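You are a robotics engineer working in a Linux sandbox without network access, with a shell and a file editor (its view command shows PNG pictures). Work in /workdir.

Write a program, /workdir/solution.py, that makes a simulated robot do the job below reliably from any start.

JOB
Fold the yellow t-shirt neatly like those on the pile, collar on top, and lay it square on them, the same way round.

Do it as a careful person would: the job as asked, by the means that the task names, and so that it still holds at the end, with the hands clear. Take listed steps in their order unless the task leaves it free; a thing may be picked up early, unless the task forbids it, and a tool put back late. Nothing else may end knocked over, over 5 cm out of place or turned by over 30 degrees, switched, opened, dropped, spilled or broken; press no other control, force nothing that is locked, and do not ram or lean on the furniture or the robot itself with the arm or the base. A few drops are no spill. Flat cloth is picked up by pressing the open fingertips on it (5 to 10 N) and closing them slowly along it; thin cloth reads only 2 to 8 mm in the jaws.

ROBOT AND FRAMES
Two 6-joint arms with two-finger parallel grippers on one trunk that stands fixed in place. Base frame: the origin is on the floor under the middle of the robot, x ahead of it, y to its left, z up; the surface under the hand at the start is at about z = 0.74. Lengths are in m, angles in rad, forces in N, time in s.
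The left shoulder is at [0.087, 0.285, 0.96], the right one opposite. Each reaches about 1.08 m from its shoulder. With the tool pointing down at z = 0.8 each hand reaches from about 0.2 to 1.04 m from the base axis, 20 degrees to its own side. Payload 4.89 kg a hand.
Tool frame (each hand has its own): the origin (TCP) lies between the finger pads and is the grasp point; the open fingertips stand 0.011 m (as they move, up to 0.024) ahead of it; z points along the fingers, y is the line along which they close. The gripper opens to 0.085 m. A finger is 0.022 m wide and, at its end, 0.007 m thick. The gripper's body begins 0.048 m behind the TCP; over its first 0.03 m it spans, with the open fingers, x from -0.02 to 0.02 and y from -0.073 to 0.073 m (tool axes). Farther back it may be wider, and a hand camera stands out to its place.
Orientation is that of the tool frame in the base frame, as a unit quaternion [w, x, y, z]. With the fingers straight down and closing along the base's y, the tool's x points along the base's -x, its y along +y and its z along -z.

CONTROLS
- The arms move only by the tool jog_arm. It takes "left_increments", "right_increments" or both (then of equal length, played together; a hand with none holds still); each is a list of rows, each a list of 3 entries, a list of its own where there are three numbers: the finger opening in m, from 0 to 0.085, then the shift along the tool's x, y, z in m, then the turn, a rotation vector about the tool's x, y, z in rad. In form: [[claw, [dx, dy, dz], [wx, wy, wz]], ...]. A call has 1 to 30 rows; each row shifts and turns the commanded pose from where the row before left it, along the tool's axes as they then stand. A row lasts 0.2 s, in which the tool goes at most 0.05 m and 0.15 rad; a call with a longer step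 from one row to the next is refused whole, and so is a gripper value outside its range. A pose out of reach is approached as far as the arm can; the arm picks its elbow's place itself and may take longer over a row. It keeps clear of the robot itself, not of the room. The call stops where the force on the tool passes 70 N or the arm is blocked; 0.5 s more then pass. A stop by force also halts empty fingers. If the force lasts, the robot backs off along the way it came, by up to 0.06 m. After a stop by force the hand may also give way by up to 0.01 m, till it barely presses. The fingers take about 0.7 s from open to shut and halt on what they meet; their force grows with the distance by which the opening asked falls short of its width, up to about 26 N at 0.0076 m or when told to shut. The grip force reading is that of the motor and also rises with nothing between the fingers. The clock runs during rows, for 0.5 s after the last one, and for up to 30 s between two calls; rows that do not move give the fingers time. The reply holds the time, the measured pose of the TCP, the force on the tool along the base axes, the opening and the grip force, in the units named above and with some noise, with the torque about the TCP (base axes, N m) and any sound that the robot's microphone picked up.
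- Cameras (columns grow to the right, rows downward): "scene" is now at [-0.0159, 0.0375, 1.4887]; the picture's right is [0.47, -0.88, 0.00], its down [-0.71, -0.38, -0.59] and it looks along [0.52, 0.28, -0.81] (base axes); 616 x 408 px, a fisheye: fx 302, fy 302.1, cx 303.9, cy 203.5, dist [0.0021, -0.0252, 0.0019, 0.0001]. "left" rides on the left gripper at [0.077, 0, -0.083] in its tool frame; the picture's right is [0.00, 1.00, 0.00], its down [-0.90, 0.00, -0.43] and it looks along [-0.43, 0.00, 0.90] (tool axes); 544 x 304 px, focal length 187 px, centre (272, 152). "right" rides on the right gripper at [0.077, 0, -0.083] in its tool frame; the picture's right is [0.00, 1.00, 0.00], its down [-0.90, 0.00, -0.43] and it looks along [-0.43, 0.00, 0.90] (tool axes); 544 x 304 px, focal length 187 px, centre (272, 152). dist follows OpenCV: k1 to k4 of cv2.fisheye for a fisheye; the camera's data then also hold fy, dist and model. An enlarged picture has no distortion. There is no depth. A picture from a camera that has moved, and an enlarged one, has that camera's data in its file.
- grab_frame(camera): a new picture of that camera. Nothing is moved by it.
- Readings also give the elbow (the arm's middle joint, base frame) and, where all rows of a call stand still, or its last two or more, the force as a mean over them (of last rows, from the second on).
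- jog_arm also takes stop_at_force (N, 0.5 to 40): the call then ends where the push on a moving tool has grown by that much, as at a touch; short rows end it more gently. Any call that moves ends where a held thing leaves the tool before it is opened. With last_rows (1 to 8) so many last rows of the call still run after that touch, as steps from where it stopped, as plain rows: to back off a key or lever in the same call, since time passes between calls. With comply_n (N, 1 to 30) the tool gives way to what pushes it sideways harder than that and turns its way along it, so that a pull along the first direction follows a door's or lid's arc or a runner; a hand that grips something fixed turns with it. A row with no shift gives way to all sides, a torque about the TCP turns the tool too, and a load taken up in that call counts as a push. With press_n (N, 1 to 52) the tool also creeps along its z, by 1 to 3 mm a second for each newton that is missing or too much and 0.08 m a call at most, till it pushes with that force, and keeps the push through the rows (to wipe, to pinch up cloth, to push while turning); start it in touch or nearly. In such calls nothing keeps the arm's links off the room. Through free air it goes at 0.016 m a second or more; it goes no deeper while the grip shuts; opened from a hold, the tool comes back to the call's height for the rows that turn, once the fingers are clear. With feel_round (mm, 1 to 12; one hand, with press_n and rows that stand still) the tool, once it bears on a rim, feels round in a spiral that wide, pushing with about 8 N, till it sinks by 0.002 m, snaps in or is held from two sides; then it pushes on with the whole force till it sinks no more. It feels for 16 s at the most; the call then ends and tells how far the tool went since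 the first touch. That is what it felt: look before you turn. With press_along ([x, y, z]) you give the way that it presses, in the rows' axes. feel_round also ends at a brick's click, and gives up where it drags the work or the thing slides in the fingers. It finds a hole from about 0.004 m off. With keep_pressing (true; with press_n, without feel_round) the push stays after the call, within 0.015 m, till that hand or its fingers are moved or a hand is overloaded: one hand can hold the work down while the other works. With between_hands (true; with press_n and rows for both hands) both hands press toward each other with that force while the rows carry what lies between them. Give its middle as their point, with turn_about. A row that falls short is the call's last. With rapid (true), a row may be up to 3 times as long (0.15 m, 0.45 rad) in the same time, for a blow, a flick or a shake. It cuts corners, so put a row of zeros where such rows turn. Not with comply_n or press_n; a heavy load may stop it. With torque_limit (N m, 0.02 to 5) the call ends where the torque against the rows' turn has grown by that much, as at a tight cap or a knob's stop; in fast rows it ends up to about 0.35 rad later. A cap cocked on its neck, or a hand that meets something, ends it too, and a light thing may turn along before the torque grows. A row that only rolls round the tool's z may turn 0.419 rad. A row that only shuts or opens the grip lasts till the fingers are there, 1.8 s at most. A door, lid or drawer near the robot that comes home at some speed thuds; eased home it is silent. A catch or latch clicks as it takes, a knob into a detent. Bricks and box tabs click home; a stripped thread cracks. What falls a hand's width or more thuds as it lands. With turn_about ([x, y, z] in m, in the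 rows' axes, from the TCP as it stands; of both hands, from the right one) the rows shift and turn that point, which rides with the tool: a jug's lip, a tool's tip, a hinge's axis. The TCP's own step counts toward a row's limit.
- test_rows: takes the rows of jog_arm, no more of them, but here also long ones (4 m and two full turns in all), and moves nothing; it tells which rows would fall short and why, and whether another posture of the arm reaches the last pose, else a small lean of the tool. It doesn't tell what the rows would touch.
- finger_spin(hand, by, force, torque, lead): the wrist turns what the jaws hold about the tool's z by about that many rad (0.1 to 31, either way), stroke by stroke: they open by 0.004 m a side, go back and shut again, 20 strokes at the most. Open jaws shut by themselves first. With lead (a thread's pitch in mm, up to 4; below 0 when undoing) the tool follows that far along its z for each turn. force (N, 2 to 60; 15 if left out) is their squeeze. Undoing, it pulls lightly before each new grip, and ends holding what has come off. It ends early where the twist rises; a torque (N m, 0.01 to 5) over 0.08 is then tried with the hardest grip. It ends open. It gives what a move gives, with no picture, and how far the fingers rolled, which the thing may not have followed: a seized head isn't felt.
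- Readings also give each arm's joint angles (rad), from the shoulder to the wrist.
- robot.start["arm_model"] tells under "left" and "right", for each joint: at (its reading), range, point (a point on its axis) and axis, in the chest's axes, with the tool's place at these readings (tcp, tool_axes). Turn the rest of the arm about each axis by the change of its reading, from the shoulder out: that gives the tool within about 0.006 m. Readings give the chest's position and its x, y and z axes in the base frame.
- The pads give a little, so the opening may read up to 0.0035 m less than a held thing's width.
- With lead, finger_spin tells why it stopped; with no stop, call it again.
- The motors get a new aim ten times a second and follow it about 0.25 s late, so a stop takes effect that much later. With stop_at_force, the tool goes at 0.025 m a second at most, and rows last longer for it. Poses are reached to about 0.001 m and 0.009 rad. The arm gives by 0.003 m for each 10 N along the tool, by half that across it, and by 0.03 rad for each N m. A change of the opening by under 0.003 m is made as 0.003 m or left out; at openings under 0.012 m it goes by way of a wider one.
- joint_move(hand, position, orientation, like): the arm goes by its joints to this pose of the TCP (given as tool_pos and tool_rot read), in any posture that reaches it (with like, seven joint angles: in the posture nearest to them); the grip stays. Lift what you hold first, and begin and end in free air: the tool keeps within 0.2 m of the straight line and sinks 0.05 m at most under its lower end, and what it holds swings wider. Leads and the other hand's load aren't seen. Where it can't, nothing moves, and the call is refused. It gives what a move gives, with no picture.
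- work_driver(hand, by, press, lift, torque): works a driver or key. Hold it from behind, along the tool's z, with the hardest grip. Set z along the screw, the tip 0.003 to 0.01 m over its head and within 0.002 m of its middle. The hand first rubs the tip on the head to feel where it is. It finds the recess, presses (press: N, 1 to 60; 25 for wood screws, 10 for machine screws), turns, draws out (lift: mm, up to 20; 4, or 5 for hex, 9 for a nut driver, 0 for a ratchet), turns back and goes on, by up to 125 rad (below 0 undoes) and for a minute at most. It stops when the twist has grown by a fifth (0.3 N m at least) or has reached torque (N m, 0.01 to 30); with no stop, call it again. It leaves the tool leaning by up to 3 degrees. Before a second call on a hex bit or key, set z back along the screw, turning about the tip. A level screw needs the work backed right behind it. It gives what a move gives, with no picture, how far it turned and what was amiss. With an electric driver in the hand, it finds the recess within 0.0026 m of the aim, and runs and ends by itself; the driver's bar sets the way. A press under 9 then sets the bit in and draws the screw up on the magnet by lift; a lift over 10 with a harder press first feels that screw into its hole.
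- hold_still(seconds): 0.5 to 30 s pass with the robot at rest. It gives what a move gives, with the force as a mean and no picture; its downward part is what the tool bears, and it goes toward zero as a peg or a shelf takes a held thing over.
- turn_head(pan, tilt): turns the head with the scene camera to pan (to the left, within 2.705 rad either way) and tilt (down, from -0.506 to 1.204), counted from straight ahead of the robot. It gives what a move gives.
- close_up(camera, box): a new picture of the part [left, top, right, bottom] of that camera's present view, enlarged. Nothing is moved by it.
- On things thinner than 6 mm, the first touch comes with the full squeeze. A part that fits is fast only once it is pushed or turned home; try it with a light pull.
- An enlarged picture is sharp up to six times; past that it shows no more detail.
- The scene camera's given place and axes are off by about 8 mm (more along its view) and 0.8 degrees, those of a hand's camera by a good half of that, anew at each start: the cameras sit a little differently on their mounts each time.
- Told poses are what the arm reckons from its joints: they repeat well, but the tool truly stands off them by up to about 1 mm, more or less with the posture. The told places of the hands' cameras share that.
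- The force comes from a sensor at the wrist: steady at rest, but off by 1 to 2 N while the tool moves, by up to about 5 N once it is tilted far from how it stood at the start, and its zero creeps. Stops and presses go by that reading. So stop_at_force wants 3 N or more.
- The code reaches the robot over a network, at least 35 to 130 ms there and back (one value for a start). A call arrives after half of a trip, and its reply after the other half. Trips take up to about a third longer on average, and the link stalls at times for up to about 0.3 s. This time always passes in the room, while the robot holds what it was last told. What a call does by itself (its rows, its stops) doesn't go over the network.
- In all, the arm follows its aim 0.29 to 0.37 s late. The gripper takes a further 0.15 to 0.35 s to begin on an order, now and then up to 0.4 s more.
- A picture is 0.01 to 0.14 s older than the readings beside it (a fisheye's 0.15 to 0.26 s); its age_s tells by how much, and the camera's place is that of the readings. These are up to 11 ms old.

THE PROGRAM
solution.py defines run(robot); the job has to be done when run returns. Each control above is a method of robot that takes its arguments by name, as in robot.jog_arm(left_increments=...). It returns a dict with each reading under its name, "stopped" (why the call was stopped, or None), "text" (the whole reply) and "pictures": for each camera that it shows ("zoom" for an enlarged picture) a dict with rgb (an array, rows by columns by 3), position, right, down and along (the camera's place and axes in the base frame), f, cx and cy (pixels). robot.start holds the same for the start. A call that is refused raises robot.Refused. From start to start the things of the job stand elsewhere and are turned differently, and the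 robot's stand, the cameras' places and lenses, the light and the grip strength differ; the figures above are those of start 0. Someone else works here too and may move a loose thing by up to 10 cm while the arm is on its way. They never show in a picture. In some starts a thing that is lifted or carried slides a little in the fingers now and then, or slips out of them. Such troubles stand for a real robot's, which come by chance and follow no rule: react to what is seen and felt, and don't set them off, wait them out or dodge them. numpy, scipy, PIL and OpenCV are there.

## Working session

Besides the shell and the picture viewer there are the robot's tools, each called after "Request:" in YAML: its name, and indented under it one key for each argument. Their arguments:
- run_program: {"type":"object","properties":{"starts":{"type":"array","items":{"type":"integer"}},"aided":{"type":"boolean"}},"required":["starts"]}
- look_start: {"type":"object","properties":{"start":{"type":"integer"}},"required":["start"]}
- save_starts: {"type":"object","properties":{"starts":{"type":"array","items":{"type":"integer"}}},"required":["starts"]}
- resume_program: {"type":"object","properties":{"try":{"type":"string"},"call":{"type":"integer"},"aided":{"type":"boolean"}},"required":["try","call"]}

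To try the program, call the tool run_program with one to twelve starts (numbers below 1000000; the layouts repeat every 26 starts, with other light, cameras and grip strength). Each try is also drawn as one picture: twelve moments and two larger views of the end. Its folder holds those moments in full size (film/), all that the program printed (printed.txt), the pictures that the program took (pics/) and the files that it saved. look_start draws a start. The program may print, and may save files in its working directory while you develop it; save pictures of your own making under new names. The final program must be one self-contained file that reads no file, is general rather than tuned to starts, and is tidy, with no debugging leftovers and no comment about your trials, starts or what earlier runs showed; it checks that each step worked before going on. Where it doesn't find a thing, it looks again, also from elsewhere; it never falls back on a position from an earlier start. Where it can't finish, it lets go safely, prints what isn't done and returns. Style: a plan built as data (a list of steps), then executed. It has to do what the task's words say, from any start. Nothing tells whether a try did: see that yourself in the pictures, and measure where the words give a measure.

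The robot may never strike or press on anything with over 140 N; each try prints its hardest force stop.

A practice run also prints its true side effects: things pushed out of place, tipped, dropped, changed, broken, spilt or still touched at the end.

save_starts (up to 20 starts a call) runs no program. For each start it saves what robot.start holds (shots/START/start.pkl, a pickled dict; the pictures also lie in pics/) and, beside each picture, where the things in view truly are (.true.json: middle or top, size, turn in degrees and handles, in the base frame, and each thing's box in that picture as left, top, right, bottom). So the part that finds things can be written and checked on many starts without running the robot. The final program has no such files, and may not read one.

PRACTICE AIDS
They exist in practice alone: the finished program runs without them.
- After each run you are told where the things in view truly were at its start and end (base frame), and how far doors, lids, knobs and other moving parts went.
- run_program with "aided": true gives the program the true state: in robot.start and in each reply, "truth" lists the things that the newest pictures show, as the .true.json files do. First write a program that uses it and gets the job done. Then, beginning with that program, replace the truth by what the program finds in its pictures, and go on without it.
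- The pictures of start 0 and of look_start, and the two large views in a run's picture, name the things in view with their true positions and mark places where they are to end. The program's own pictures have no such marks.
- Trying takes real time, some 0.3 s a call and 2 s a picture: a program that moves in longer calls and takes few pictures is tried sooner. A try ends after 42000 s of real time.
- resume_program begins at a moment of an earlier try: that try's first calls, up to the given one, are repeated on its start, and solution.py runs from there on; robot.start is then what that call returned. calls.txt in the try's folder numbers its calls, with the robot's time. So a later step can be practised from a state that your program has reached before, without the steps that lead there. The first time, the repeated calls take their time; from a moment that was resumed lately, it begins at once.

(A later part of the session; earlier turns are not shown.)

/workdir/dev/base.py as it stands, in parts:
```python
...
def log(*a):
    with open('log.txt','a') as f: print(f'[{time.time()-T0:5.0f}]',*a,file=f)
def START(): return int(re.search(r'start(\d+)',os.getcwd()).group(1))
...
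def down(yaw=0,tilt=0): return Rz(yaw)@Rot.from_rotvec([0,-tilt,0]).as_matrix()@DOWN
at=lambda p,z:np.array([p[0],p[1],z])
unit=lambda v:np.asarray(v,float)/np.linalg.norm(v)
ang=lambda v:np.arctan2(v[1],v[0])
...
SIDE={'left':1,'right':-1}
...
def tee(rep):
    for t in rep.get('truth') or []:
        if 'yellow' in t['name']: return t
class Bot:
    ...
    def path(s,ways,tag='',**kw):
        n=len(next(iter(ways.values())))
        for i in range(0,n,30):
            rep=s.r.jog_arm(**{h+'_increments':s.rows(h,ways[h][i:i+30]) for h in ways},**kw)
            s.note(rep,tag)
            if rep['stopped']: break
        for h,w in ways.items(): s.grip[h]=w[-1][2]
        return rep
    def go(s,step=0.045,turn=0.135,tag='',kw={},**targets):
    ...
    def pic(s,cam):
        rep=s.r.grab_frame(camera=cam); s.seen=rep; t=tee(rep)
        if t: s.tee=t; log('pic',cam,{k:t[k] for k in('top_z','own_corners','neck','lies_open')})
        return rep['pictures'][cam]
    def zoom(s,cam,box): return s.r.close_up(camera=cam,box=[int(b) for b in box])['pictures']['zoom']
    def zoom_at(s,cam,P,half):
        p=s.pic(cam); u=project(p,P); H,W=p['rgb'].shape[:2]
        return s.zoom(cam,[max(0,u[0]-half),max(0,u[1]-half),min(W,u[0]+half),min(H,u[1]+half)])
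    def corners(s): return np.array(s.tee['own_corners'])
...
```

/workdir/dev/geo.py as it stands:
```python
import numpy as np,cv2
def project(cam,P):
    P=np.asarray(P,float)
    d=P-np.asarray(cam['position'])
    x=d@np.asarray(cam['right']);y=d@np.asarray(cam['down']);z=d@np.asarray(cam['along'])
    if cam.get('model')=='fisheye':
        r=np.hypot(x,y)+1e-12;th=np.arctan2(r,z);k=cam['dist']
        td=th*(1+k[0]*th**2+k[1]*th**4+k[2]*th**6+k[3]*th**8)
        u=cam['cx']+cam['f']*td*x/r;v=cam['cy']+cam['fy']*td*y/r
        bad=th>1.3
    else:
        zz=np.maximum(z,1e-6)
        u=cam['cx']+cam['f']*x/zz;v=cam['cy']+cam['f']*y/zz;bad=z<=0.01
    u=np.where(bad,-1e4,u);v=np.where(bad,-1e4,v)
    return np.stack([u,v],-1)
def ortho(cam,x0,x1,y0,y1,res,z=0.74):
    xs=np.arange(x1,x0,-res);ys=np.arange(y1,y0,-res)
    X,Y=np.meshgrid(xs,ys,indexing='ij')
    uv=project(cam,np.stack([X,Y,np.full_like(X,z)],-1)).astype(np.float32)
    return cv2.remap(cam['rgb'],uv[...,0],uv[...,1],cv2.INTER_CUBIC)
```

View /workdir/dev/v.png

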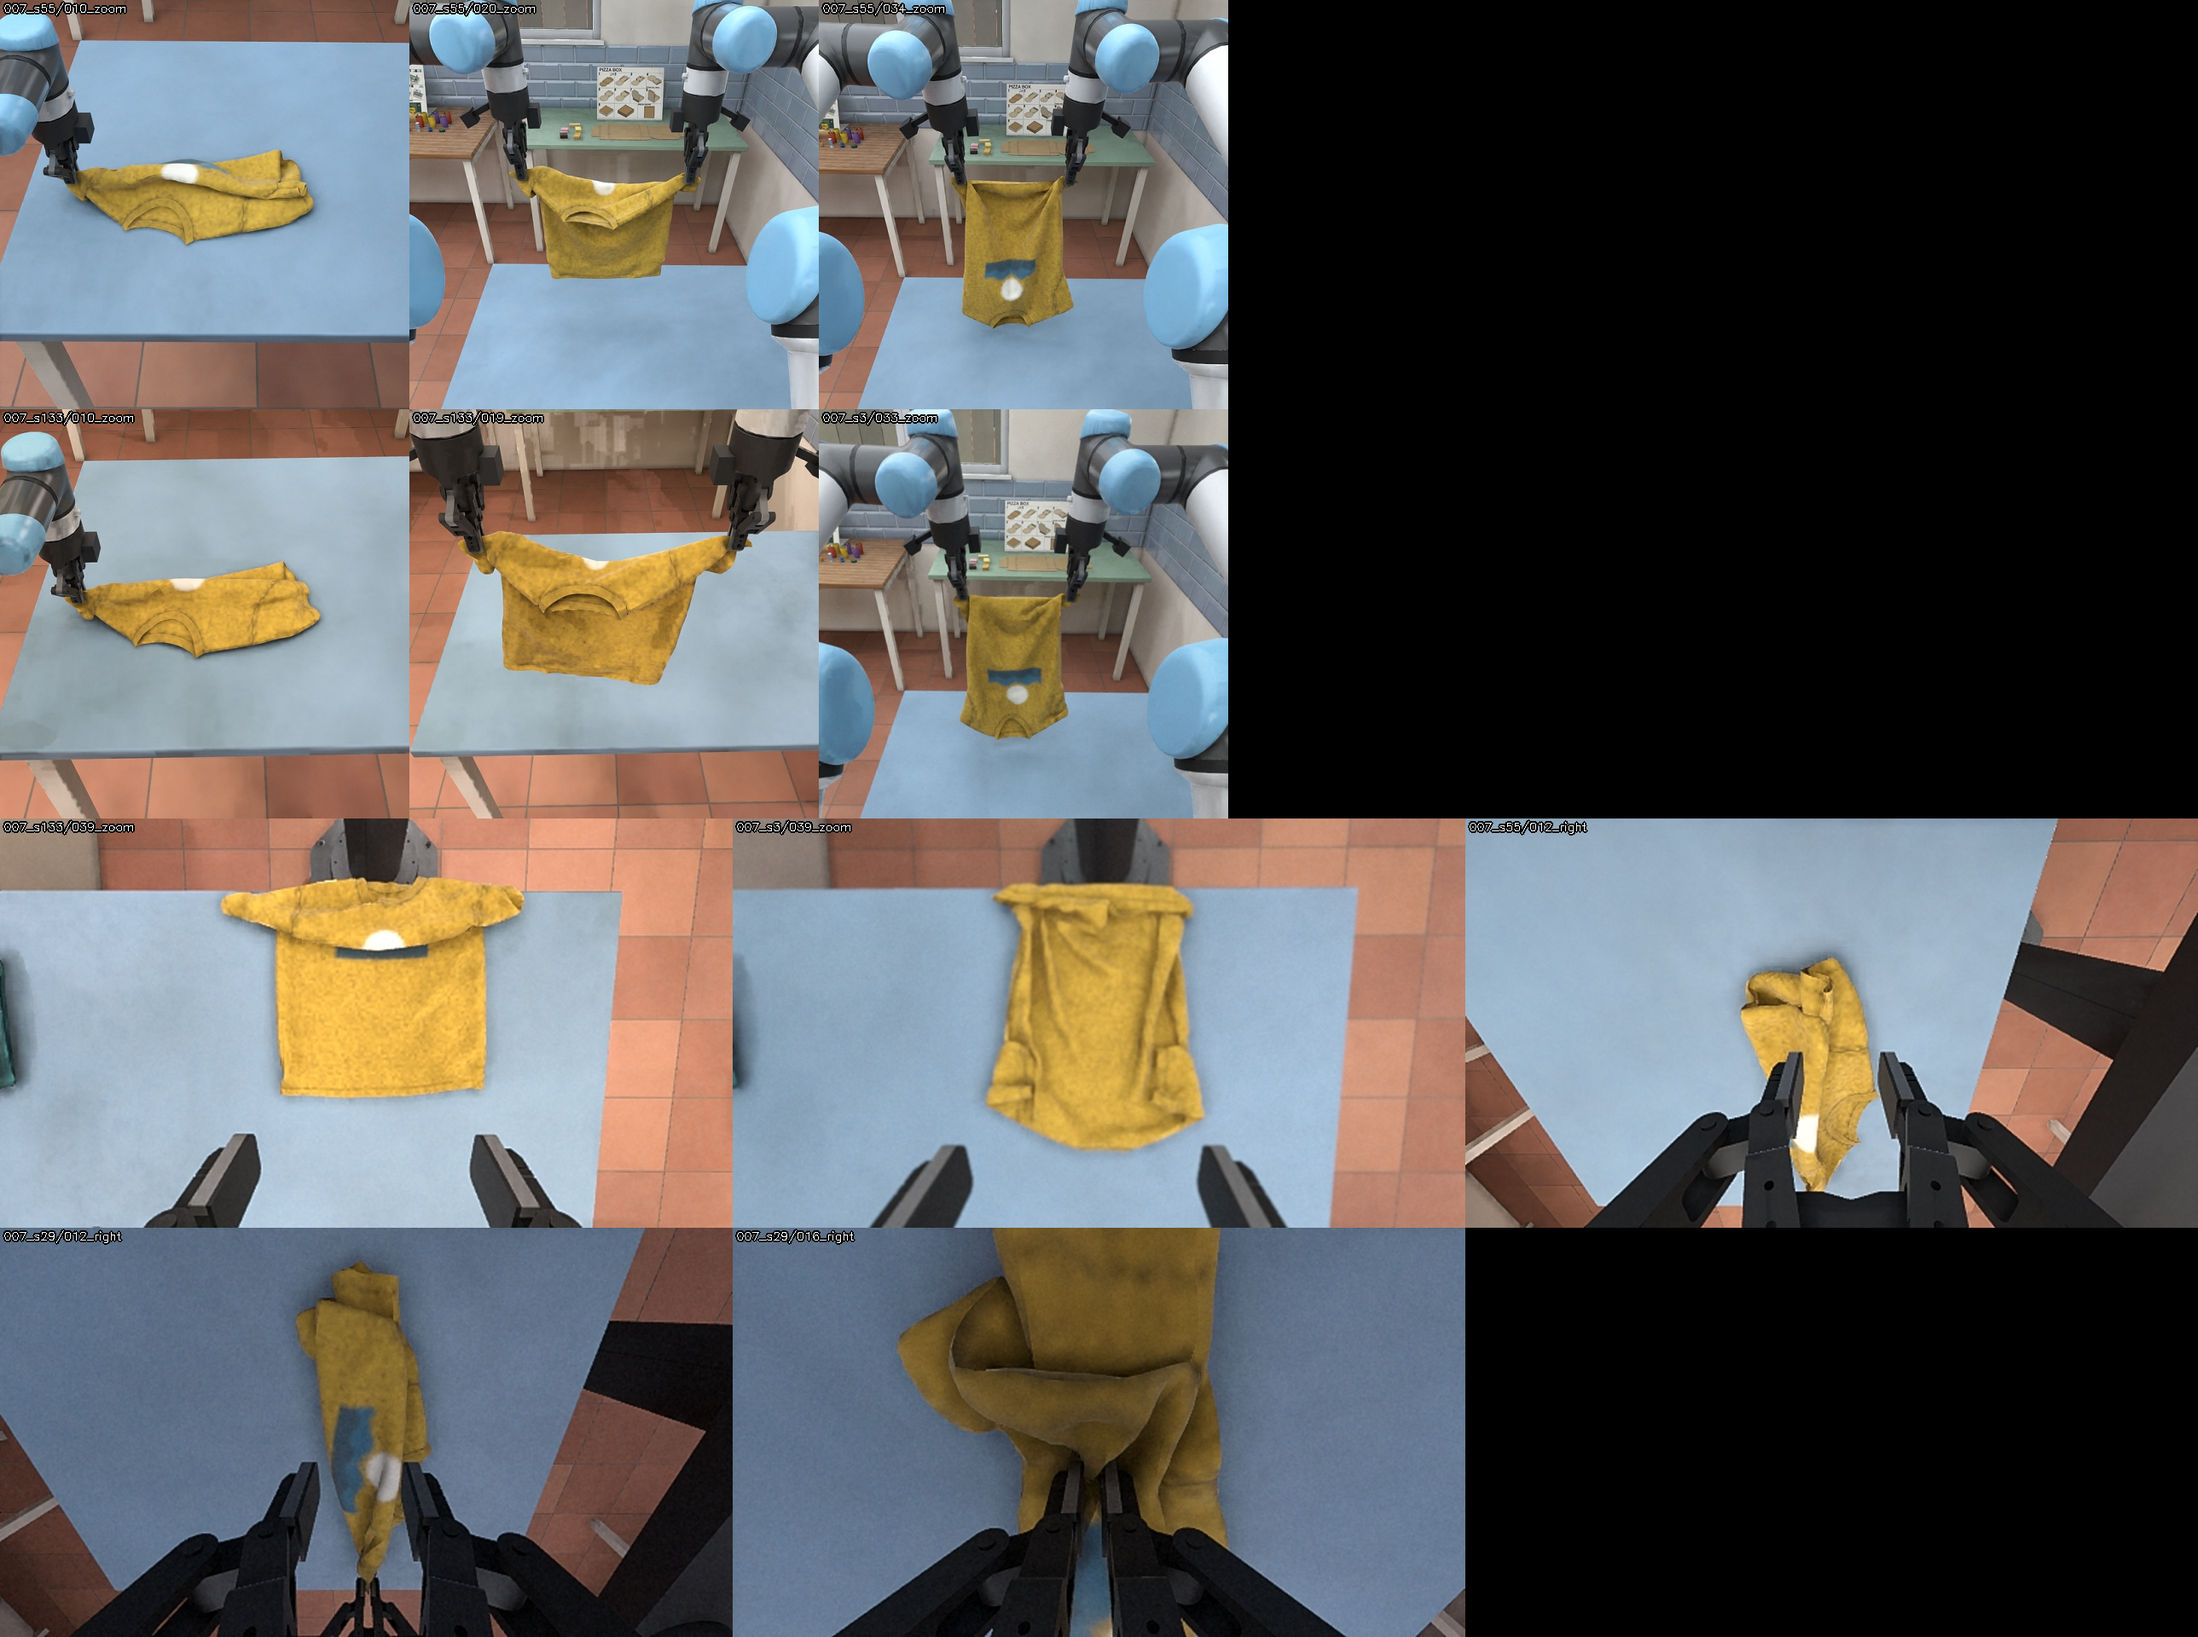

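```bash
cd /workdir; cat >> dev/geo.py <<'E'
import json
def load(f):
    c=json.load(open(f.replace('.png','.json'))); c['rgb']=cv2.imread(f)[...,::-1].copy(); return c
def grid(im,x1,y1,res,step=0.05):
    im=im.copy();H,W=im.shape[:2]
    for k in range(-40,60):
        v=k*step; r=int(round((x1-v)/res)); c=int(round((y1-v)/res))
        if 0<=r<H: im[r,::4]=0; cv2.putText(im,f'{v:.2f}',(0,r-2),0,0.35,(0,0,0),1)
        if 0<=c<W: im[::4,c]=0; cv2.putText(im,f'{v:.2f}',(c+2,H-3),0,0.35,(0,0,0),1)
    return im
E
cat > dev/o.py <<'E'
import sys; sys.path.insert(0,'/workdir/dev')
from geo import *
# o.py cx cy half z files
cx,cy,hf,z=map(float,sys.argv[1:5]); res=2*hf/620
ims=[grid(ortho(load(f),cx-hf,cx+hf,cy-hf,cy+hf,res,z)[:620,:620],cx+hf,cy+hf,res) for f in sys.argv[5:]]
while len(ims)%3 and len(ims)>3: ims.append(ims[0]*0)
cv2.imwrite('/workdir/dev/v.png',np.vstack([np.hstack(ims[i:i+3]) for i in range(0,len(ims),3)])[...,::-1])
E
python3 dev/o.py 0.55 -0.02 0.28 0.748 runs/007_start133/pics/039_zoom.png runs/007_start55/pics/0{26,40}_zoom.png; grep "pic left" runs/007_start{133,55,3}/log.txt
```

```text
runs/007_start133/log.txt:[  749] pic left {'top_z': 0.779, 'own_corners': [[0.553, -0.129, 0.75], [0.608, 0.178, 0.745], [0.858, 0.174, 0.743], [0.851, -0.229, 0.752]], 'neck': [0.772, 0.013, 0.746], 'lies_open': 0.66}
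runs/007_start133/log.txt:[ 1055] pic left {'top_z': 0.776, 'own_corners': [[0.657, -0.155, 0.751], [0.647, 0.161, 0.752], [0.361, 0.186, 0.748], [0.368, -0.229, 0.754]], 'neck': [0.342, 0.015, 0.747], 'lies_open': 0.7}
runs/007_start133/log.txt:[ 1395] pic left {'top_z': 0.787, 'own_corners': [[0.67, -0.146, 0.75], [0.636, 0.171, 0.751], [0.368, 0.187, 0.751], [0.364, -0.224, 0.749]], 'neck': [0.392, 0.028, 0.742], 'lies_open': 0.68}
runs/007_start55/log.txt:[  689] pic left {'top_z': 0.788, 'own_corners': [[0.655, -0.177, 0.744], [0.652, 0.12, 0.749], [0.357, 0.187, 0.75], [0.36, -0.213, 0.753]], 'neck': [0.359, 0.027, 0.742], 'lies_open': 0.69}
runs/007_start55/log.txt:[  992] pic left {'top_z': 0.773, 'own_corners': [[0.363, -0.16, 0.758], [0.358, 0.124, 0.754], [0.674, 0.067, 0.746], [0.657, -0.156, 0.758]], 'neck': [0.741, -0.016, 0.742], 'lies_open': 0.74}
runs/007_start55/log.txt:[ 1221] pic left {'top_z': 0.783, 'own_corners': [[0.372, -0.162, 0.742], [0.358, 0.115, 0.767], [0.697, 0.037, 0.75], [0.567, -0.171, 0.748]], 'neck': [0.739, -0.055, 0.742], 'lies_open': 0.7}
runs/007_start3/log.txt:[  661] pic left {'top_z': 0.779, 'own_corners': [[0.725, -0.155, 0.742], [0.673, 0.085, 0.742], [0.439, 0.131, 0.751], [0.485, -0.274, 0.741]], 'neck': [0.409, -0.047, 0.744], 'lies_open': 0.65}
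runs/007_start3/log.txt:[  958] pic left {'top_z': 0.774, 'own_corners': [[0.376, -0.164, 0.756], [0.395, 0.104, 0.749], [0.668, 0.072, 0.762], [0.641, -0.128, 0.773]], 'neck': [0.742, -0.018, 0.746], 'lies_open': 0.69}
runs/007_start3/log.txt:[ 1199] pic left {'top_z': 0.789, 'own_corners': [[0.625, 0.162, 0.767], [0.366, 0.119, 0.743], [0.615, 0.056, 0.78], [0.757, 0.101, 0.747]], 'neck': [0.698, -0.006, 0.746], 'lies_open': 0.42}
```

View /workdir/dev/v.png

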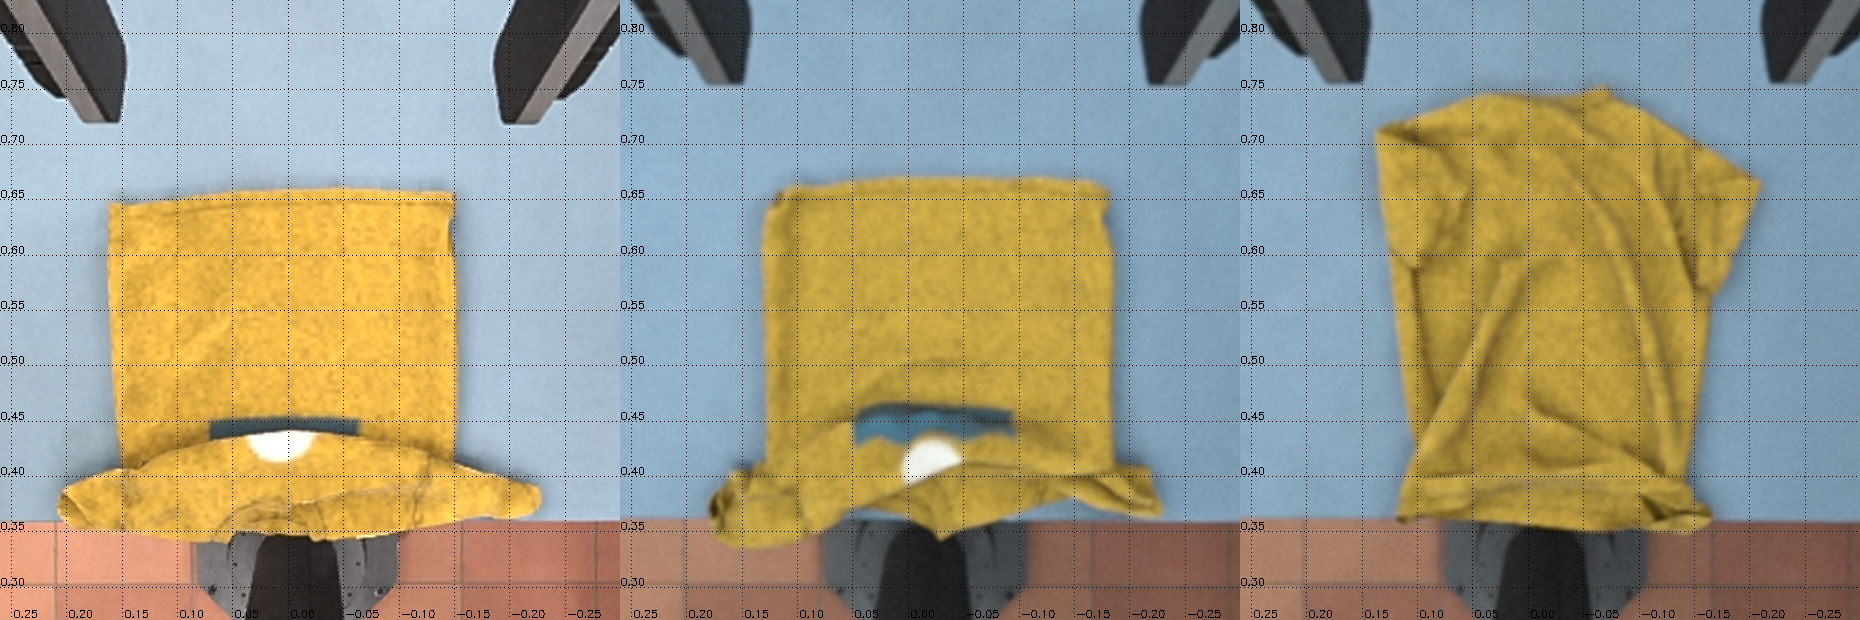

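```bash
cd /workdir; cat >> dev/base.py <<'E'
ex=np.array([1.,0,0]); ey=np.array([0,1.,0]); ez=np.array([0,0,1.])
def tip(R,toward,a):
    """fingers swung by a toward the horizontal direction"""
    d=unit(at(toward,0)); return Rot.from_rotvec(np.array([d[1],-d[0],0])*a).as_matrix()@R
class Top:
    def __init__(s,cam,c,half=0.33,res=0.002,z=0.746):
        s.x1,s.y1,s.res=c[0]+half,c[1]+half,res
        s.rgb=ortho(cam,c[0]-half,c[0]+half,c[1]-half,c[1]+half,res,z)
        f=cv2.GaussianBlur(s.rgb.astype(np.float32),(0,0),1); r,g,bl=f[...,0],f[...,1],f[...,2]
        m=((g-bl)>0.28*g)&(g>0.62*r)&(g>40)
        m=cv2.morphologyEx(m.astype(np.uint8),cv2.MORPH_OPEN,np.ones((3,3)))
        cs,_=cv2.findContours(m,cv2.RETR_EXTERNAL,cv2.CHAIN_APPROX_NONE)
        k=max(cs,key=cv2.contourArea)[:,0]
        s.outline=np.stack([s.x1-k[:,1]*res,s.y1-k[:,0]*res,0*k[:,0]],1)
def top(b,c,h='left',z=1.16,zz=0.746):
    o='right' if h=='left' else 'left'
    t={h:([c[0]+0.02,c[1],z],down(0,-0.25),0.085)}
    if np.linalg.norm(b.pose[o][0][:2]-c[:2])<0.4: t[o]=([0.42,0.5*SIDE[o],1.05],)
    b.go(**t,tag='view')
    b.pic(h); return Top(b.zoom(h,[272-160,0,272+160,240]),c,z=zz)
def grab(b,g,opening,dz=0.0,z0=TZ):
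    """g: hand->(xy,R) with the fingertips at xy"""
    P=lambda p,R,z:at(p,z0+z)-R[:,2]*0.024+ez*abs(R[2,1])*(opening/2+0.007)*0
    b.go(**{h:[(P(p,R,0.13),R,opening),(P(p,R,0.02),)] for h,(p,R) in g.items()},tag='above')
    b.go(**{h:[(P(p,R,0.006+dz),),(P(p,R,0.001+dz),),(None,None,0)] for h,(p,R) in g.items()},tag='close')
def T(p,R,g=None): return (np.array(p)-R[:,2]*0.024,R,g)
E
cat > solution.py <<'E'
import sys,os
sys.path.insert(0,'/workdir/dev')
from base import *
V={ # d, hem closing, opening, inset, fold tilt, half, transfer closing, transfer opening
3:(-1,'u',0.03,0.012,0.6,'hem','u',0.05),
29:(-1,'u',0.03,0.012,0.0,'collar','u',0.05),
55:(-1,'v',0.03,0.012,0.6,'hem','v',0.04),
81:(-1,'v',0.04,0.012,0.6,'collar','v',0.04),
107:(1,'u',0.03,0.012,0.6,'hem','u',0.07),
133:(1,'v',0.03,0.012,0.3,'collar','u',0.07),
159:(-1,'d',0.04,0.008,0.6,'hem','u',0.035),
185:(1,'d',0.025,0.010,0.6,'collar','u',0.035),
211:(-1,'u',0.04,0.020,0.3,'hem','u',0.05),
237:(-1,'d',0.03,0.006,0.8,'collar','u',0.05)}
def seq(*ps): return {h:[p[h] for p in ps] for h in ps[0]}
def run(robot):
    d,hc,op,inset,ft,half,tc,top_=V[START()]
    b=Bot(robot)
    t=tee(robot.start); c=np.array(t['centre']); oc=np.array(t['own_corners'])
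    robot.turn_head(pan=0.0,tilt=0.75)
    L=oc[2]; u=unit(at(L-c,0)); gl=L-0.005*u
    b.go(right=([0.55,-0.35,0.95],down(np.pi/2),0.04),left=(at(gl,0.9),down(ang(u)+np.pi),0.04))
    grab(b,{'left':(gl,down(ang(u)+np.pi))},0.04,0.002)
    Ln=0.45; RL,RR=down(-np.pi/2),down(np.pi/2)
    b.go(left=[(at(gl,1.0),),([0.6,-0.15,1.20],RL),([0.6,-0.15,TZ+Ln-0.03],),([0.6,-0.18+0.4*Ln,TZ+0.6*Ln],RL),([0.6,-0.18+1.0*Ln,0.80],RL)],tag='drag')
    b.zoom_at('scene',[0.6,0.05,0.76],100)
    oc=b.corners(); gr=oc[3]+0.012*ey
    grab(b,{'right':(gr,RR)},0.035,0.002)
    w=np.linalg.norm((b.pose['left'][0]-b.pose['right'][0])[:2])/2-0.005
    cy=-0.02
    def pair(x,z,w,RL,RR,g=None): return dict(left=T([x,cy+w,z],RL,g),right=T([x,cy-w,z],RR,g))
    x0,x1=(0.45,0.76) if d<0 else (0.80,0.48)
    b.go(**seq(pair(0.6,0.95,w,RL,RR),pair(x0,TZ+0.33,w,RL,RR),pair(x0-d*0.08,TZ+0.24,w,RL,RR),pair(x1,TZ+0.03,w,RL,RR),pair(x1,TZ+0.03,w,RL,RR,0.04),pair(x1,0.9,w+0.02,RL,RR)),tag='sleeves')
    tp=top(b,[0.62,cy])
    oc=b.corners(); A,B=(oc[0],oc[1]) if oc[0,1]>oc[1,1] else (oc[1],oc[0])
    v=unit(at(A-B,0)); u=np.array([v[1],-v[0],0]); u*=np.sign(u@(np.array(b.tee['centre'])-A))
    g={}
    y0={'u':np.pi/2,'v':0,'d':np.pi/4*(-d)}[hc]
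    if hc=='d' and d>0: y0=3*np.pi/4
    iu,iv={'u':(inset,0.014),'v':(0.014,inset),'d':(inset+0.004,inset+0.004)}[hc]
    for h,p in(('left',A),('right',B)):
        s=SIDE[h]; g[h]=(p+iu*u-s*iv*v,down(ang(v)-np.pi/2-s*y0))
    grab(b,g,op)
    w=np.linalg.norm((g['left'][0]-g['right'][0])[:2])/2+0.002
    RL,RR=down(-y0),down(y0); RLt,RRt=tip(RL,ex,0.7),tip(RR,ex,0.7)
    xe=0.41; Ln=0.41
    xm=(A[0]+B[0])/2
    b.go(**seq(pair(xm+u[0]*0.05,0.95,w,RL,RR),pair(xe+Ln+0.04,TZ+Ln+0.03,w,RLt,RRt)),tag='hemlift')
    b.zoom_at('scene',[xe+Ln,cy,1.0],110)
    b.go(**seq(pair(xe+Ln-0.04,TZ+Ln-0.04,w,RLt,RRt),pair(xe+0.17,TZ+0.17,w,RLt,RRt),pair(xe+0.04,TZ+0.04,w,RLt,RRt),pair(xe,TZ+0.016,w,RLt,RRt),pair(xe,TZ+0.016,w,RLt,RRt,0.025),pair(xe-0.04,TZ+0.04,w,RLt,RRt),pair(xe-0.04,0.88,w+0.02,RL,RR)),tag='hemlay')
    tp=top(b,[0.62,cy])
    oc=b.corners(); o=at((oc[0]+oc[1])/2,0); u=unit(at(np.array(b.tee['neck'])-o,0)); v=np.array([-u[1],u[0],0])
    U,W=(tp.outline-o)@u,(tp.outline-o)@v; u0=np.median(U[(abs(W)<0.08)&(U<0.1)]); o=o+u0*u; U=U-u0; Ltot=U.max()
    log('length',Ltot,'width',W.min(),W.max())
    F=0.088
    for s in(1,-1):
        far,near=('left','right') if s>0 else ('right','left')
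        k=np.argmax(np.where((U>0.24),s*W+0.3*U,-1)); uf=min(U[k]-0.015,0.36)
        edge=lambda uu:np.max(s*W[abs(U-uu)<0.006])
        pts={near:(0.035,edge(0.035)-inset),far:(uf,edge(uf)-inset)}
        log('side',s,pts)
        R=down(ang(u)); P=lambda a,l,z:at(o+a*u+s*l*v,TZ+z)
        grab(b,{h:(P(a,l,0),R) for h,(a,l) in pts.items()},op)
        st=[]
        for f in(0.2,0.4,0.6,0.8,1):
            st.append({h:T(P(a,F+(l-F)*np.cos(f*np.pi),0.003+0.013*f+0.7*(l-F)*np.sin(f*np.pi)),tip(R,s*v,ft*f)) for h,(a,l) in pts.items()})
        Rt=tip(R,s*v,ft)
        st.append({h:(None,None,0.02) for h in pts})
        st.append({h:T(P(a,2*F-l-0.025,0.035),Rt) for h,(a,l) in pts.items()})
        st.append({h:T(P(a,2*F-l-0.025,0.12),R) for h,(a,l) in pts.items()})
        b.go(**seq(*st),tag='side')
        if s>0: b.zoom_at('scene',[0.62,cy,0.75],100)
    tp=top(b,[0.62,cy],zz=0.752)
    U,W=(tp.outline-o)@u,(tp.outline-o)@v
    uF=Ltot-0.222; P=lambda a,l,z:at(o+a*u+l*v,TZ+z)
    RR_={h:down(ang(u)-SIDE[h]*np.pi/2) for h in SIDE}; lat=0.066
    if half=='hem': ua={h:np.min(U[abs(W-SIDE[h]*lat)<0.008])+inset for h in SIDE}; sg=-1
    else: ua={h:np.max(U[abs(W-SIDE[h]*lat)<0.008])-inset for h in SIDE}; sg=1
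    grab(b,{h:(P(ua[h],SIDE[h]*lat,0),RR_[h]) for h in SIDE},op+0.005,0.002)
    st=[]
    for f in(0.15,0.3,0.45,0.6,0.75,0.9,1):
        st.append({h:T(P(uF+(ua[h]-uF)*np.cos(f*np.pi),SIDE[h]*lat,0.004+0.024*f+0.65*abs(ua[h]-uF)*np.sin(f*np.pi)),tip(RR_[h],sg*u,0.8*f)) for h in SIDE})
    st.append({h:(None,None,0.025) for h in SIDE})
    st.append({h:T(P(2*uF-ua[h]-sg*0.035,SIDE[h]*lat,0.05),tip(RR_[h],sg*u,0.8)) for h in SIDE})
    st.append({h:T(P(2*uF-ua[h]-sg*0.035,SIDE[h]*(lat+0.03),0.14),RR_[h]) for h in SIDE})
    b.go(**seq(*st),tag='half')
    tp=top(b,[0.66,cy],'right',zz=0.756)
    U,W=(tp.outline-o)@u,(tp.outline-o)@v
    k=abs(W)<0.02
    ue=U[k].min()+0.012 if half=='hem' else U[k].max()-0.012
    if tc=='v': ue-=sg*0.005
    y=ang(u)-np.pi/2 if tc=='u' else ang(u)-np.pi*0.85
    if tc=='v': y=ang(u)
    grab(b,{'right':(P(ue,0,0),down(y))},top_,0.003)
    pc=np.array([0.545,-0.665,0.782]); ph=np.radians(1); pu=np.array([np.cos(ph),np.sin(ph),0])
    turn=np.pi if tc=='u' else -np.pi
    y2=y+turn+ph-ang(u)
    gp=P(ue,0,0)
    b.go(right=[T(at(gp-sg*u*0.05,0.87),down(y)),T(at(gp-sg*u*0.2,1.0),down(y))],tag='tlift')
    b.zoom_at('scene',at(gp-sg*u*0.2,0.9),80)
    b.go(right=[T([0.65,-0.35,1.05],down((y+y2)/2)),T(at(pc+pu*0.13,1.04),down(y2))],tag='carry')
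    b.r.turn_head(pan=-0.5,tilt=0.8); b.zoom_at('scene',at(pc+pu*0.13,0.92),80)
    R=down(y2); Rt=tip(R,pu,0.7)
    b.go(right=[T(at(pc+pu*0.07,0.97),R),T(at(pc-pu*0.03,0.87),tip(R,pu,0.4)),T(at(pc-pu*0.10,0.802),Rt),(None,None,0.035),T(at(pc-pu*0.145,0.81),Rt),T(at(pc-pu*0.15,0.95),R)],tag='place')
    b.go(right=([pc[0]+0.02,pc[1],1.08],down(0,-0.25),0.085)); b.pic('right'); b.zoom('right',[272-130,20,272+130,210])
    b.go(right=([pc[0]-0.02,pc[1]+0.22,0.86],down(-np.pi/2,0.6),0.085)); b.pic('right'); b.zoom('right',[272-130,20,272+130,210])
E
```

```text
(no output)
```

Request:
run_program:
  starts: [3,29,55,81,107,133,159,185,211,237]
  aided: true

```text
start 3: the program crashed; ended at 94 s after 50 calls; force stops 0; side effects: wj tee is still touched; picture: runs/008_start3/film.png
truly, at the start (base frame, m): yellow t-shirt middle [0.593, 0.069, 0.774], its own corners (two of the hem, then the upper outer ends) [[0.576, 0.036, 0.741], [0.576, 0.096, 0.741], [0.546, 0.158, 0.741], [0.644, 0.026, 0.741]], the middle of its top edge [0.589, 0.1, 0.803], 17% lying open
truly, at the end (base frame, m): yellow t-shirt middle [0.575, -0.068, 0.757], its own corners (two of the hem, then the upper outer ends) [[0.463, -0.145, 0.742], [0.407, 0.038, 0.744], [0.663, -0.07, 0.752], [0.611, -0.187, 0.741]], the middle of its top edge [0.722, -0.08, 0.745], 52% lying open
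Traceback (most recent call last):
  File "solution.py", line 104, in run
    b.go(right=[T(at(pc+pu*0.07,0.97),R),T(at(pc-pu*0.03,0.87),tip(R,pu,0.4)),T(at(pc-pu*0.10,0.802),Rt),(None,None,0.035),T(at(pc-pu*0.145,0.81),Rt),T(at(pc-pu*0.15,0.95),R)],tag='place')
    ~~~~^^^^^^^^^^^^^^^^^^^^^^^^^^^^^^^^^^^^^^^^^^^^^^^^^^^^^^^^^^^^^^^^^^^^^^^^^^^^^^^^^^^^^^^^^^^^^^^^^^^^^^^^^^^^^^^^^^^^^^^^^^^^^^^^^^^^^^^^^^^^^^^^^^^^^^^^^^^^^^^^^^^^^^^^^^^^^^^^^^^^
  File "/workdir/dev/base.py", line 88, in go
    return s.path(ways,tag,**kw)
           ~~~~~~^^^^^^^^^^^^^^^
  File "/workdir/dev/base.py", line 63, in path
    rep=s.r.jog_arm(**{h+'_increments':s.rows(h,ways[h][i:i+30]) for h in ways},**kw)
Refused: row 1 steps farther than a row can; nothing moved

start 29: the program ran to its end; ended at 113 s after 55 calls; force stops 0; side effects: none; picture: runs/008_start29/film.png
truly, at the start (base frame, m): yellow t-shirt middle [0.593, 0.069, 0.774], its own corners (two of the hem, then the upper outer ends) [[0.576, 0.036, 0.741], [0.576, 0.096, 0.741], [0.546, 0.158, 0.741], [0.644, 0.026, 0.741]], the middle of its top edge [0.589, 0.1, 0.803], 17% lying open
truly, at the end (base frame, m): yellow t-shirt middle [0.557, -0.648, 0.796], its own corners (two of the hem, then the upper outer ends) [[0.738, -0.579, 0.744], [0.67, -0.571, 0.748], [0.478, -0.713, 0.805], [0.642, -0.602, 0.82]], the middle of its top edge [0.519, -0.686, 0.801], 27% lying open; folded red t-shirt middle [0.545, -0.665, 0.771], turned -89.0 degrees; folded teal t-shirt middle [0.555, -0.661, 0.75], turned -91.0 degrees

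start 55: the program ran to its end; ended at 131 s after 55 calls; force stops 0; side effects: none; picture: runs/008_start55/film.png
truly, at the start (base frame, m): yellow t-shirt middle [0.593, 0.069, 0.774], its own corners (two of the hem, then the upper outer ends) [[0.576, 0.036, 0.741], [0.576, 0.096, 0.741], [0.546, 0.158, 0.741], [0.644, 0.026, 0.741]], the middle of its top edge [0.589, 0.1, 0.803], 17% lying open
truly, at the end (base frame, m): yellow t-shirt middle [0.51, -0.664, 0.804], its own corners (two of the hem, then the upper outer ends) [[0.519, -0.62, 0.786], [0.499, -0.746, 0.783], [0.642, -0.729, 0.789], [0.63, -0.574, 0.782]], the middle of its top edge [0.431, -0.676, 0.796], 25% lying open; folded red t-shirt middle [0.545, -0.665, 0.771], turned -89.0 degrees; folded teal t-shirt middle [0.555, -0.661, 0.75], turned -91.0 degrees

start 81: the program ran to its end; ended at 118 s after 55 calls; force stops 1, the hardest at 90 N; side effects: none; picture: runs/008_start81/film.png
truly, at the start (base frame, m): yellow t-shirt middle [0.593, 0.069, 0.774], its own corners (two of the hem, then the upper outer ends) [[0.576, 0.037, 0.741], [0.576, 0.096, 0.741], [0.546, 0.158, 0.741], [0.644, 0.027, 0.741]], the middle of its top edge [0.589, 0.1, 0.803], 17% lying open
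truly, at the end (base frame, m): yellow t-shirt middle [0.576, -0.665, 0.807], its own corners (two of the hem, then the upper outer ends) [[0.673, -0.659, 0.795], [0.658, -0.69, 0.797], [0.429, -0.666, 0.775], [0.595, -0.603, 0.783]], the middle of its top edge [0.592, -0.717, 0.806], 22% lying open; folded red t-shirt middle [0.545, -0.664, 0.771], turned -89.0 degrees; folded teal t-shirt middle [0.555, -0.66, 0.75], turned -91.0 degrees

start 107: the program ran to its end; ended at 120 s after 55 calls; force stops 0; side effects: none; picture: runs/008_start107/film.png
truly, at the start (base frame, m): yellow t-shirt middle [0.593, 0.069, 0.774], its own corners (two of the hem, then the upper outer ends) [[0.576, 0.037, 0.741], [0.576, 0.096, 0.741], [0.546, 0.158, 0.741], [0.644, 0.027, 0.741]], the middle of its top edge [0.589, 0.1, 0.803], 17% lying open
truly, at the end (base frame, m): yellow t-shirt middle [0.577, -0.636, 0.795], its own corners (two of the hem, then the upper outer ends) [[0.477, -0.616, 0.785], [0.617, -0.564, 0.783], [0.701, -0.586, 0.753], [0.554, -0.589, 0.825]], the middle of its top edge [0.676, -0.592, 0.796], 28% lying open; folded red t-shirt middle [0.545, -0.664, 0.771], turned -89.0 degrees; folded teal t-shirt middle [0.555, -0.66, 0.75], turned -91.0 degrees

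start 133: the program ran to its end; ended at 118 s after 55 calls; force stops 0; side effects: none; picture: runs/008_start133/film.png
truly, at the start (base frame, m): yellow t-shirt middle [0.593, 0.069, 0.774], its own corners (two of the hem, then the upper outer ends) [[0.576, 0.036, 0.741], [0.576, 0.096, 0.741], [0.546, 0.158, 0.741], [0.644, 0.026, 0.741]], the middle of its top edge [0.589, 0.1, 0.803], 17% lying open
truly, at the end (base frame, m): yellow t-shirt middle [0.551, -0.666, 0.808], its own corners (two of the hem, then the upper outer ends) [[0.554, -0.617, 0.793], [0.585, -0.682, 0.799], [0.61, -0.757, 0.781], [0.561, -0.583, 0.783]], the middle of its top edge [0.626, -0.638, 0.787], 24% lying open; folded red t-shirt middle [0.545, -0.665, 0.771], turned -89.0 degrees; folded teal t-shirt middle [0.555, -0.661, 0.75], turned -91.0 degrees

start 159: the program crashed; ended at 89 s after 50 calls; force stops 0; side effects: wj tee is still touched; picture: runs/008_start159/film.png
truly, at the start (base frame, m): yellow t-shirt middle [0.593, 0.069, 0.774], its own corners (two of the hem, then the upper outer ends) [[0.576, 0.036, 0.741], [0.576, 0.096, 0.741], [0.546, 0.158, 0.741], [0.644, 0.026, 0.741]], the middle of its top edge [0.589, 0.1, 0.803], 17% lying open
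truly, at the end (base frame, m): yellow t-shirt middle [0.562, -0.082, 0.775], its own corners (two of the hem, then the upper outer ends) [[0.421, -0.056, 0.766], [0.426, 0.019, 0.797], [0.639, -0.143, 0.774], [0.664, -0.201, 0.747]], the middle of its top edge [0.734, -0.114, 0.746], 43% lying open
Traceback (most recent call last):
  File "solution.py", line 104, in run
    b.go(right=[T(at(pc+pu*0.07,0.97),R),T(at(pc-pu*0.03,0.87),tip(R,pu,0.4)),T(at(pc-pu*0.10,0.802),Rt),(None,None,0.035),T(at(pc-pu*0.145,0.81),Rt),T(at(pc-pu*0.15,0.95),R)],tag='place')
    ~~~~^^^^^^^^^^^^^^^^^^^^^^^^^^^^^^^^^^^^^^^^^^^^^^^^^^^^^^^^^^^^^^^^^^^^^^^^^^^^^^^^^^^^^^^^^^^^^^^^^^^^^^^^^^^^^^^^^^^^^^^^^^^^^^^^^^^^^^^^^^^^^^^^^^^^^^^^^^^^^^^^^^^^^^^^^^^^^^^^^^^^
  File "/workdir/dev/base.py", line 88, in go
    return s.path(ways,tag,**kw)
           ~~~~~~^^^^^^^^^^^^^^^
  File "/workdir/dev/base.py", line 63, in path
    rep=s.r.jog_arm(**{h+'_increments':s.rows(h,ways[h][i:i+30]) for h in ways},**kw)
Refused: row 1 steps farther than a row can; nothing moved

start 185: the program ran to its end; ended at 121 s after 55 calls; force stops 0; side effects: none; picture: runs/008_start185/film.png
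truly, at the start (base frame, m): yellow t-shirt middle [0.593, 0.069, 0.774], its own corners (two of the hem, then the upper outer ends) [[0.576, 0.036, 0.741], [0.576, 0.096, 0.741], [0.546, 0.158, 0.741], [0.644, 0.026, 0.741]], the middle of its top edge [0.589, 0.1, 0.803], 17% lying open
truly, at the end (base frame, m): yellow t-shirt middle [0.545, -0.656, 0.801], its own corners (two of the hem, then the upper outer ends) [[0.679, -0.589, 0.747], [0.652, -0.683, 0.786], [0.511, -0.7, 0.791], [0.587, -0.61, 0.783]], the middle of its top edge [0.603, -0.669, 0.814], 27% lying open; folded red t-shirt middle [0.545, -0.665, 0.771], turned -89.0 degrees; folded teal t-shirt middle [0.555, -0.661, 0.75], turned -91.0 degrees

start 211: the program ran to its end; ended at 116 s after 55 calls; force stops 1, the hardest at 131 N; side effects: none; picture: runs/008_start211/film.png
truly, at the start (base frame, m): yellow t-shirt middle [0.593, 0.069, 0.774], its own corners (two of the hem, then the upper outer ends) [[0.576, 0.037, 0.741], [0.576, 0.096, 0.741], [0.546, 0.158, 0.741], [0.644, 0.027, 0.741]], the middle of its top edge [0.589, 0.1, 0.803], 17% lying open; folded red t-shirt middle [0.545, -0.664, 0.771], turned -89.0 degrees
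truly, at the end (base frame, m): yellow t-shirt middle [0.535, -0.669, 0.804], its own corners (two of the hem, then the upper outer ends) [[0.585, -0.566, 0.772], [0.601, -0.672, 0.787], [0.552, -0.651, 0.823], [0.65, -0.668, 0.793]], the middle of its top edge [0.61, -0.666, 0.799], 23% lying open; folded red t-shirt middle [0.545, -0.664, 0.771], turned -89.0 degrees; folded teal t-shirt middle [0.555, -0.66, 0.75], turned -91.0 degrees

start 237: the program ran to its end; ended at 118 s after 55 calls; force stops 0; side effects: none; picture: runs/008_start237/film.png
truly, at the start (base frame, m): yellow t-shirt middle [0.593, 0.069, 0.774], its own corners (two of the hem, then the upper outer ends) [[0.576, 0.036, 0.741], [0.576, 0.096, 0.741], [0.546, 0.158, 0.741], [0.644, 0.026, 0.741]], the middle of its top edge [0.589, 0.1, 0.803], 17% lying open
truly, at the end (base frame, m): yellow t-shirt middle [0.619, -0.583, 0.78], its own corners (two of the hem, then the upper outer ends) [[0.517, -0.552, 0.742], [0.659, -0.503, 0.767], [0.672, -0.515, 0.759], [0.525, -0.582, 0.797]], the middle of its top edge [0.581, -0.689, 0.784], 28% lying open; folded red t-shirt middle [0.545, -0.665, 0.771], turned -89.0 degrees; folded teal t-shirt middle [0.555, -0.661, 0.75], turned -91.0 degrees
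```

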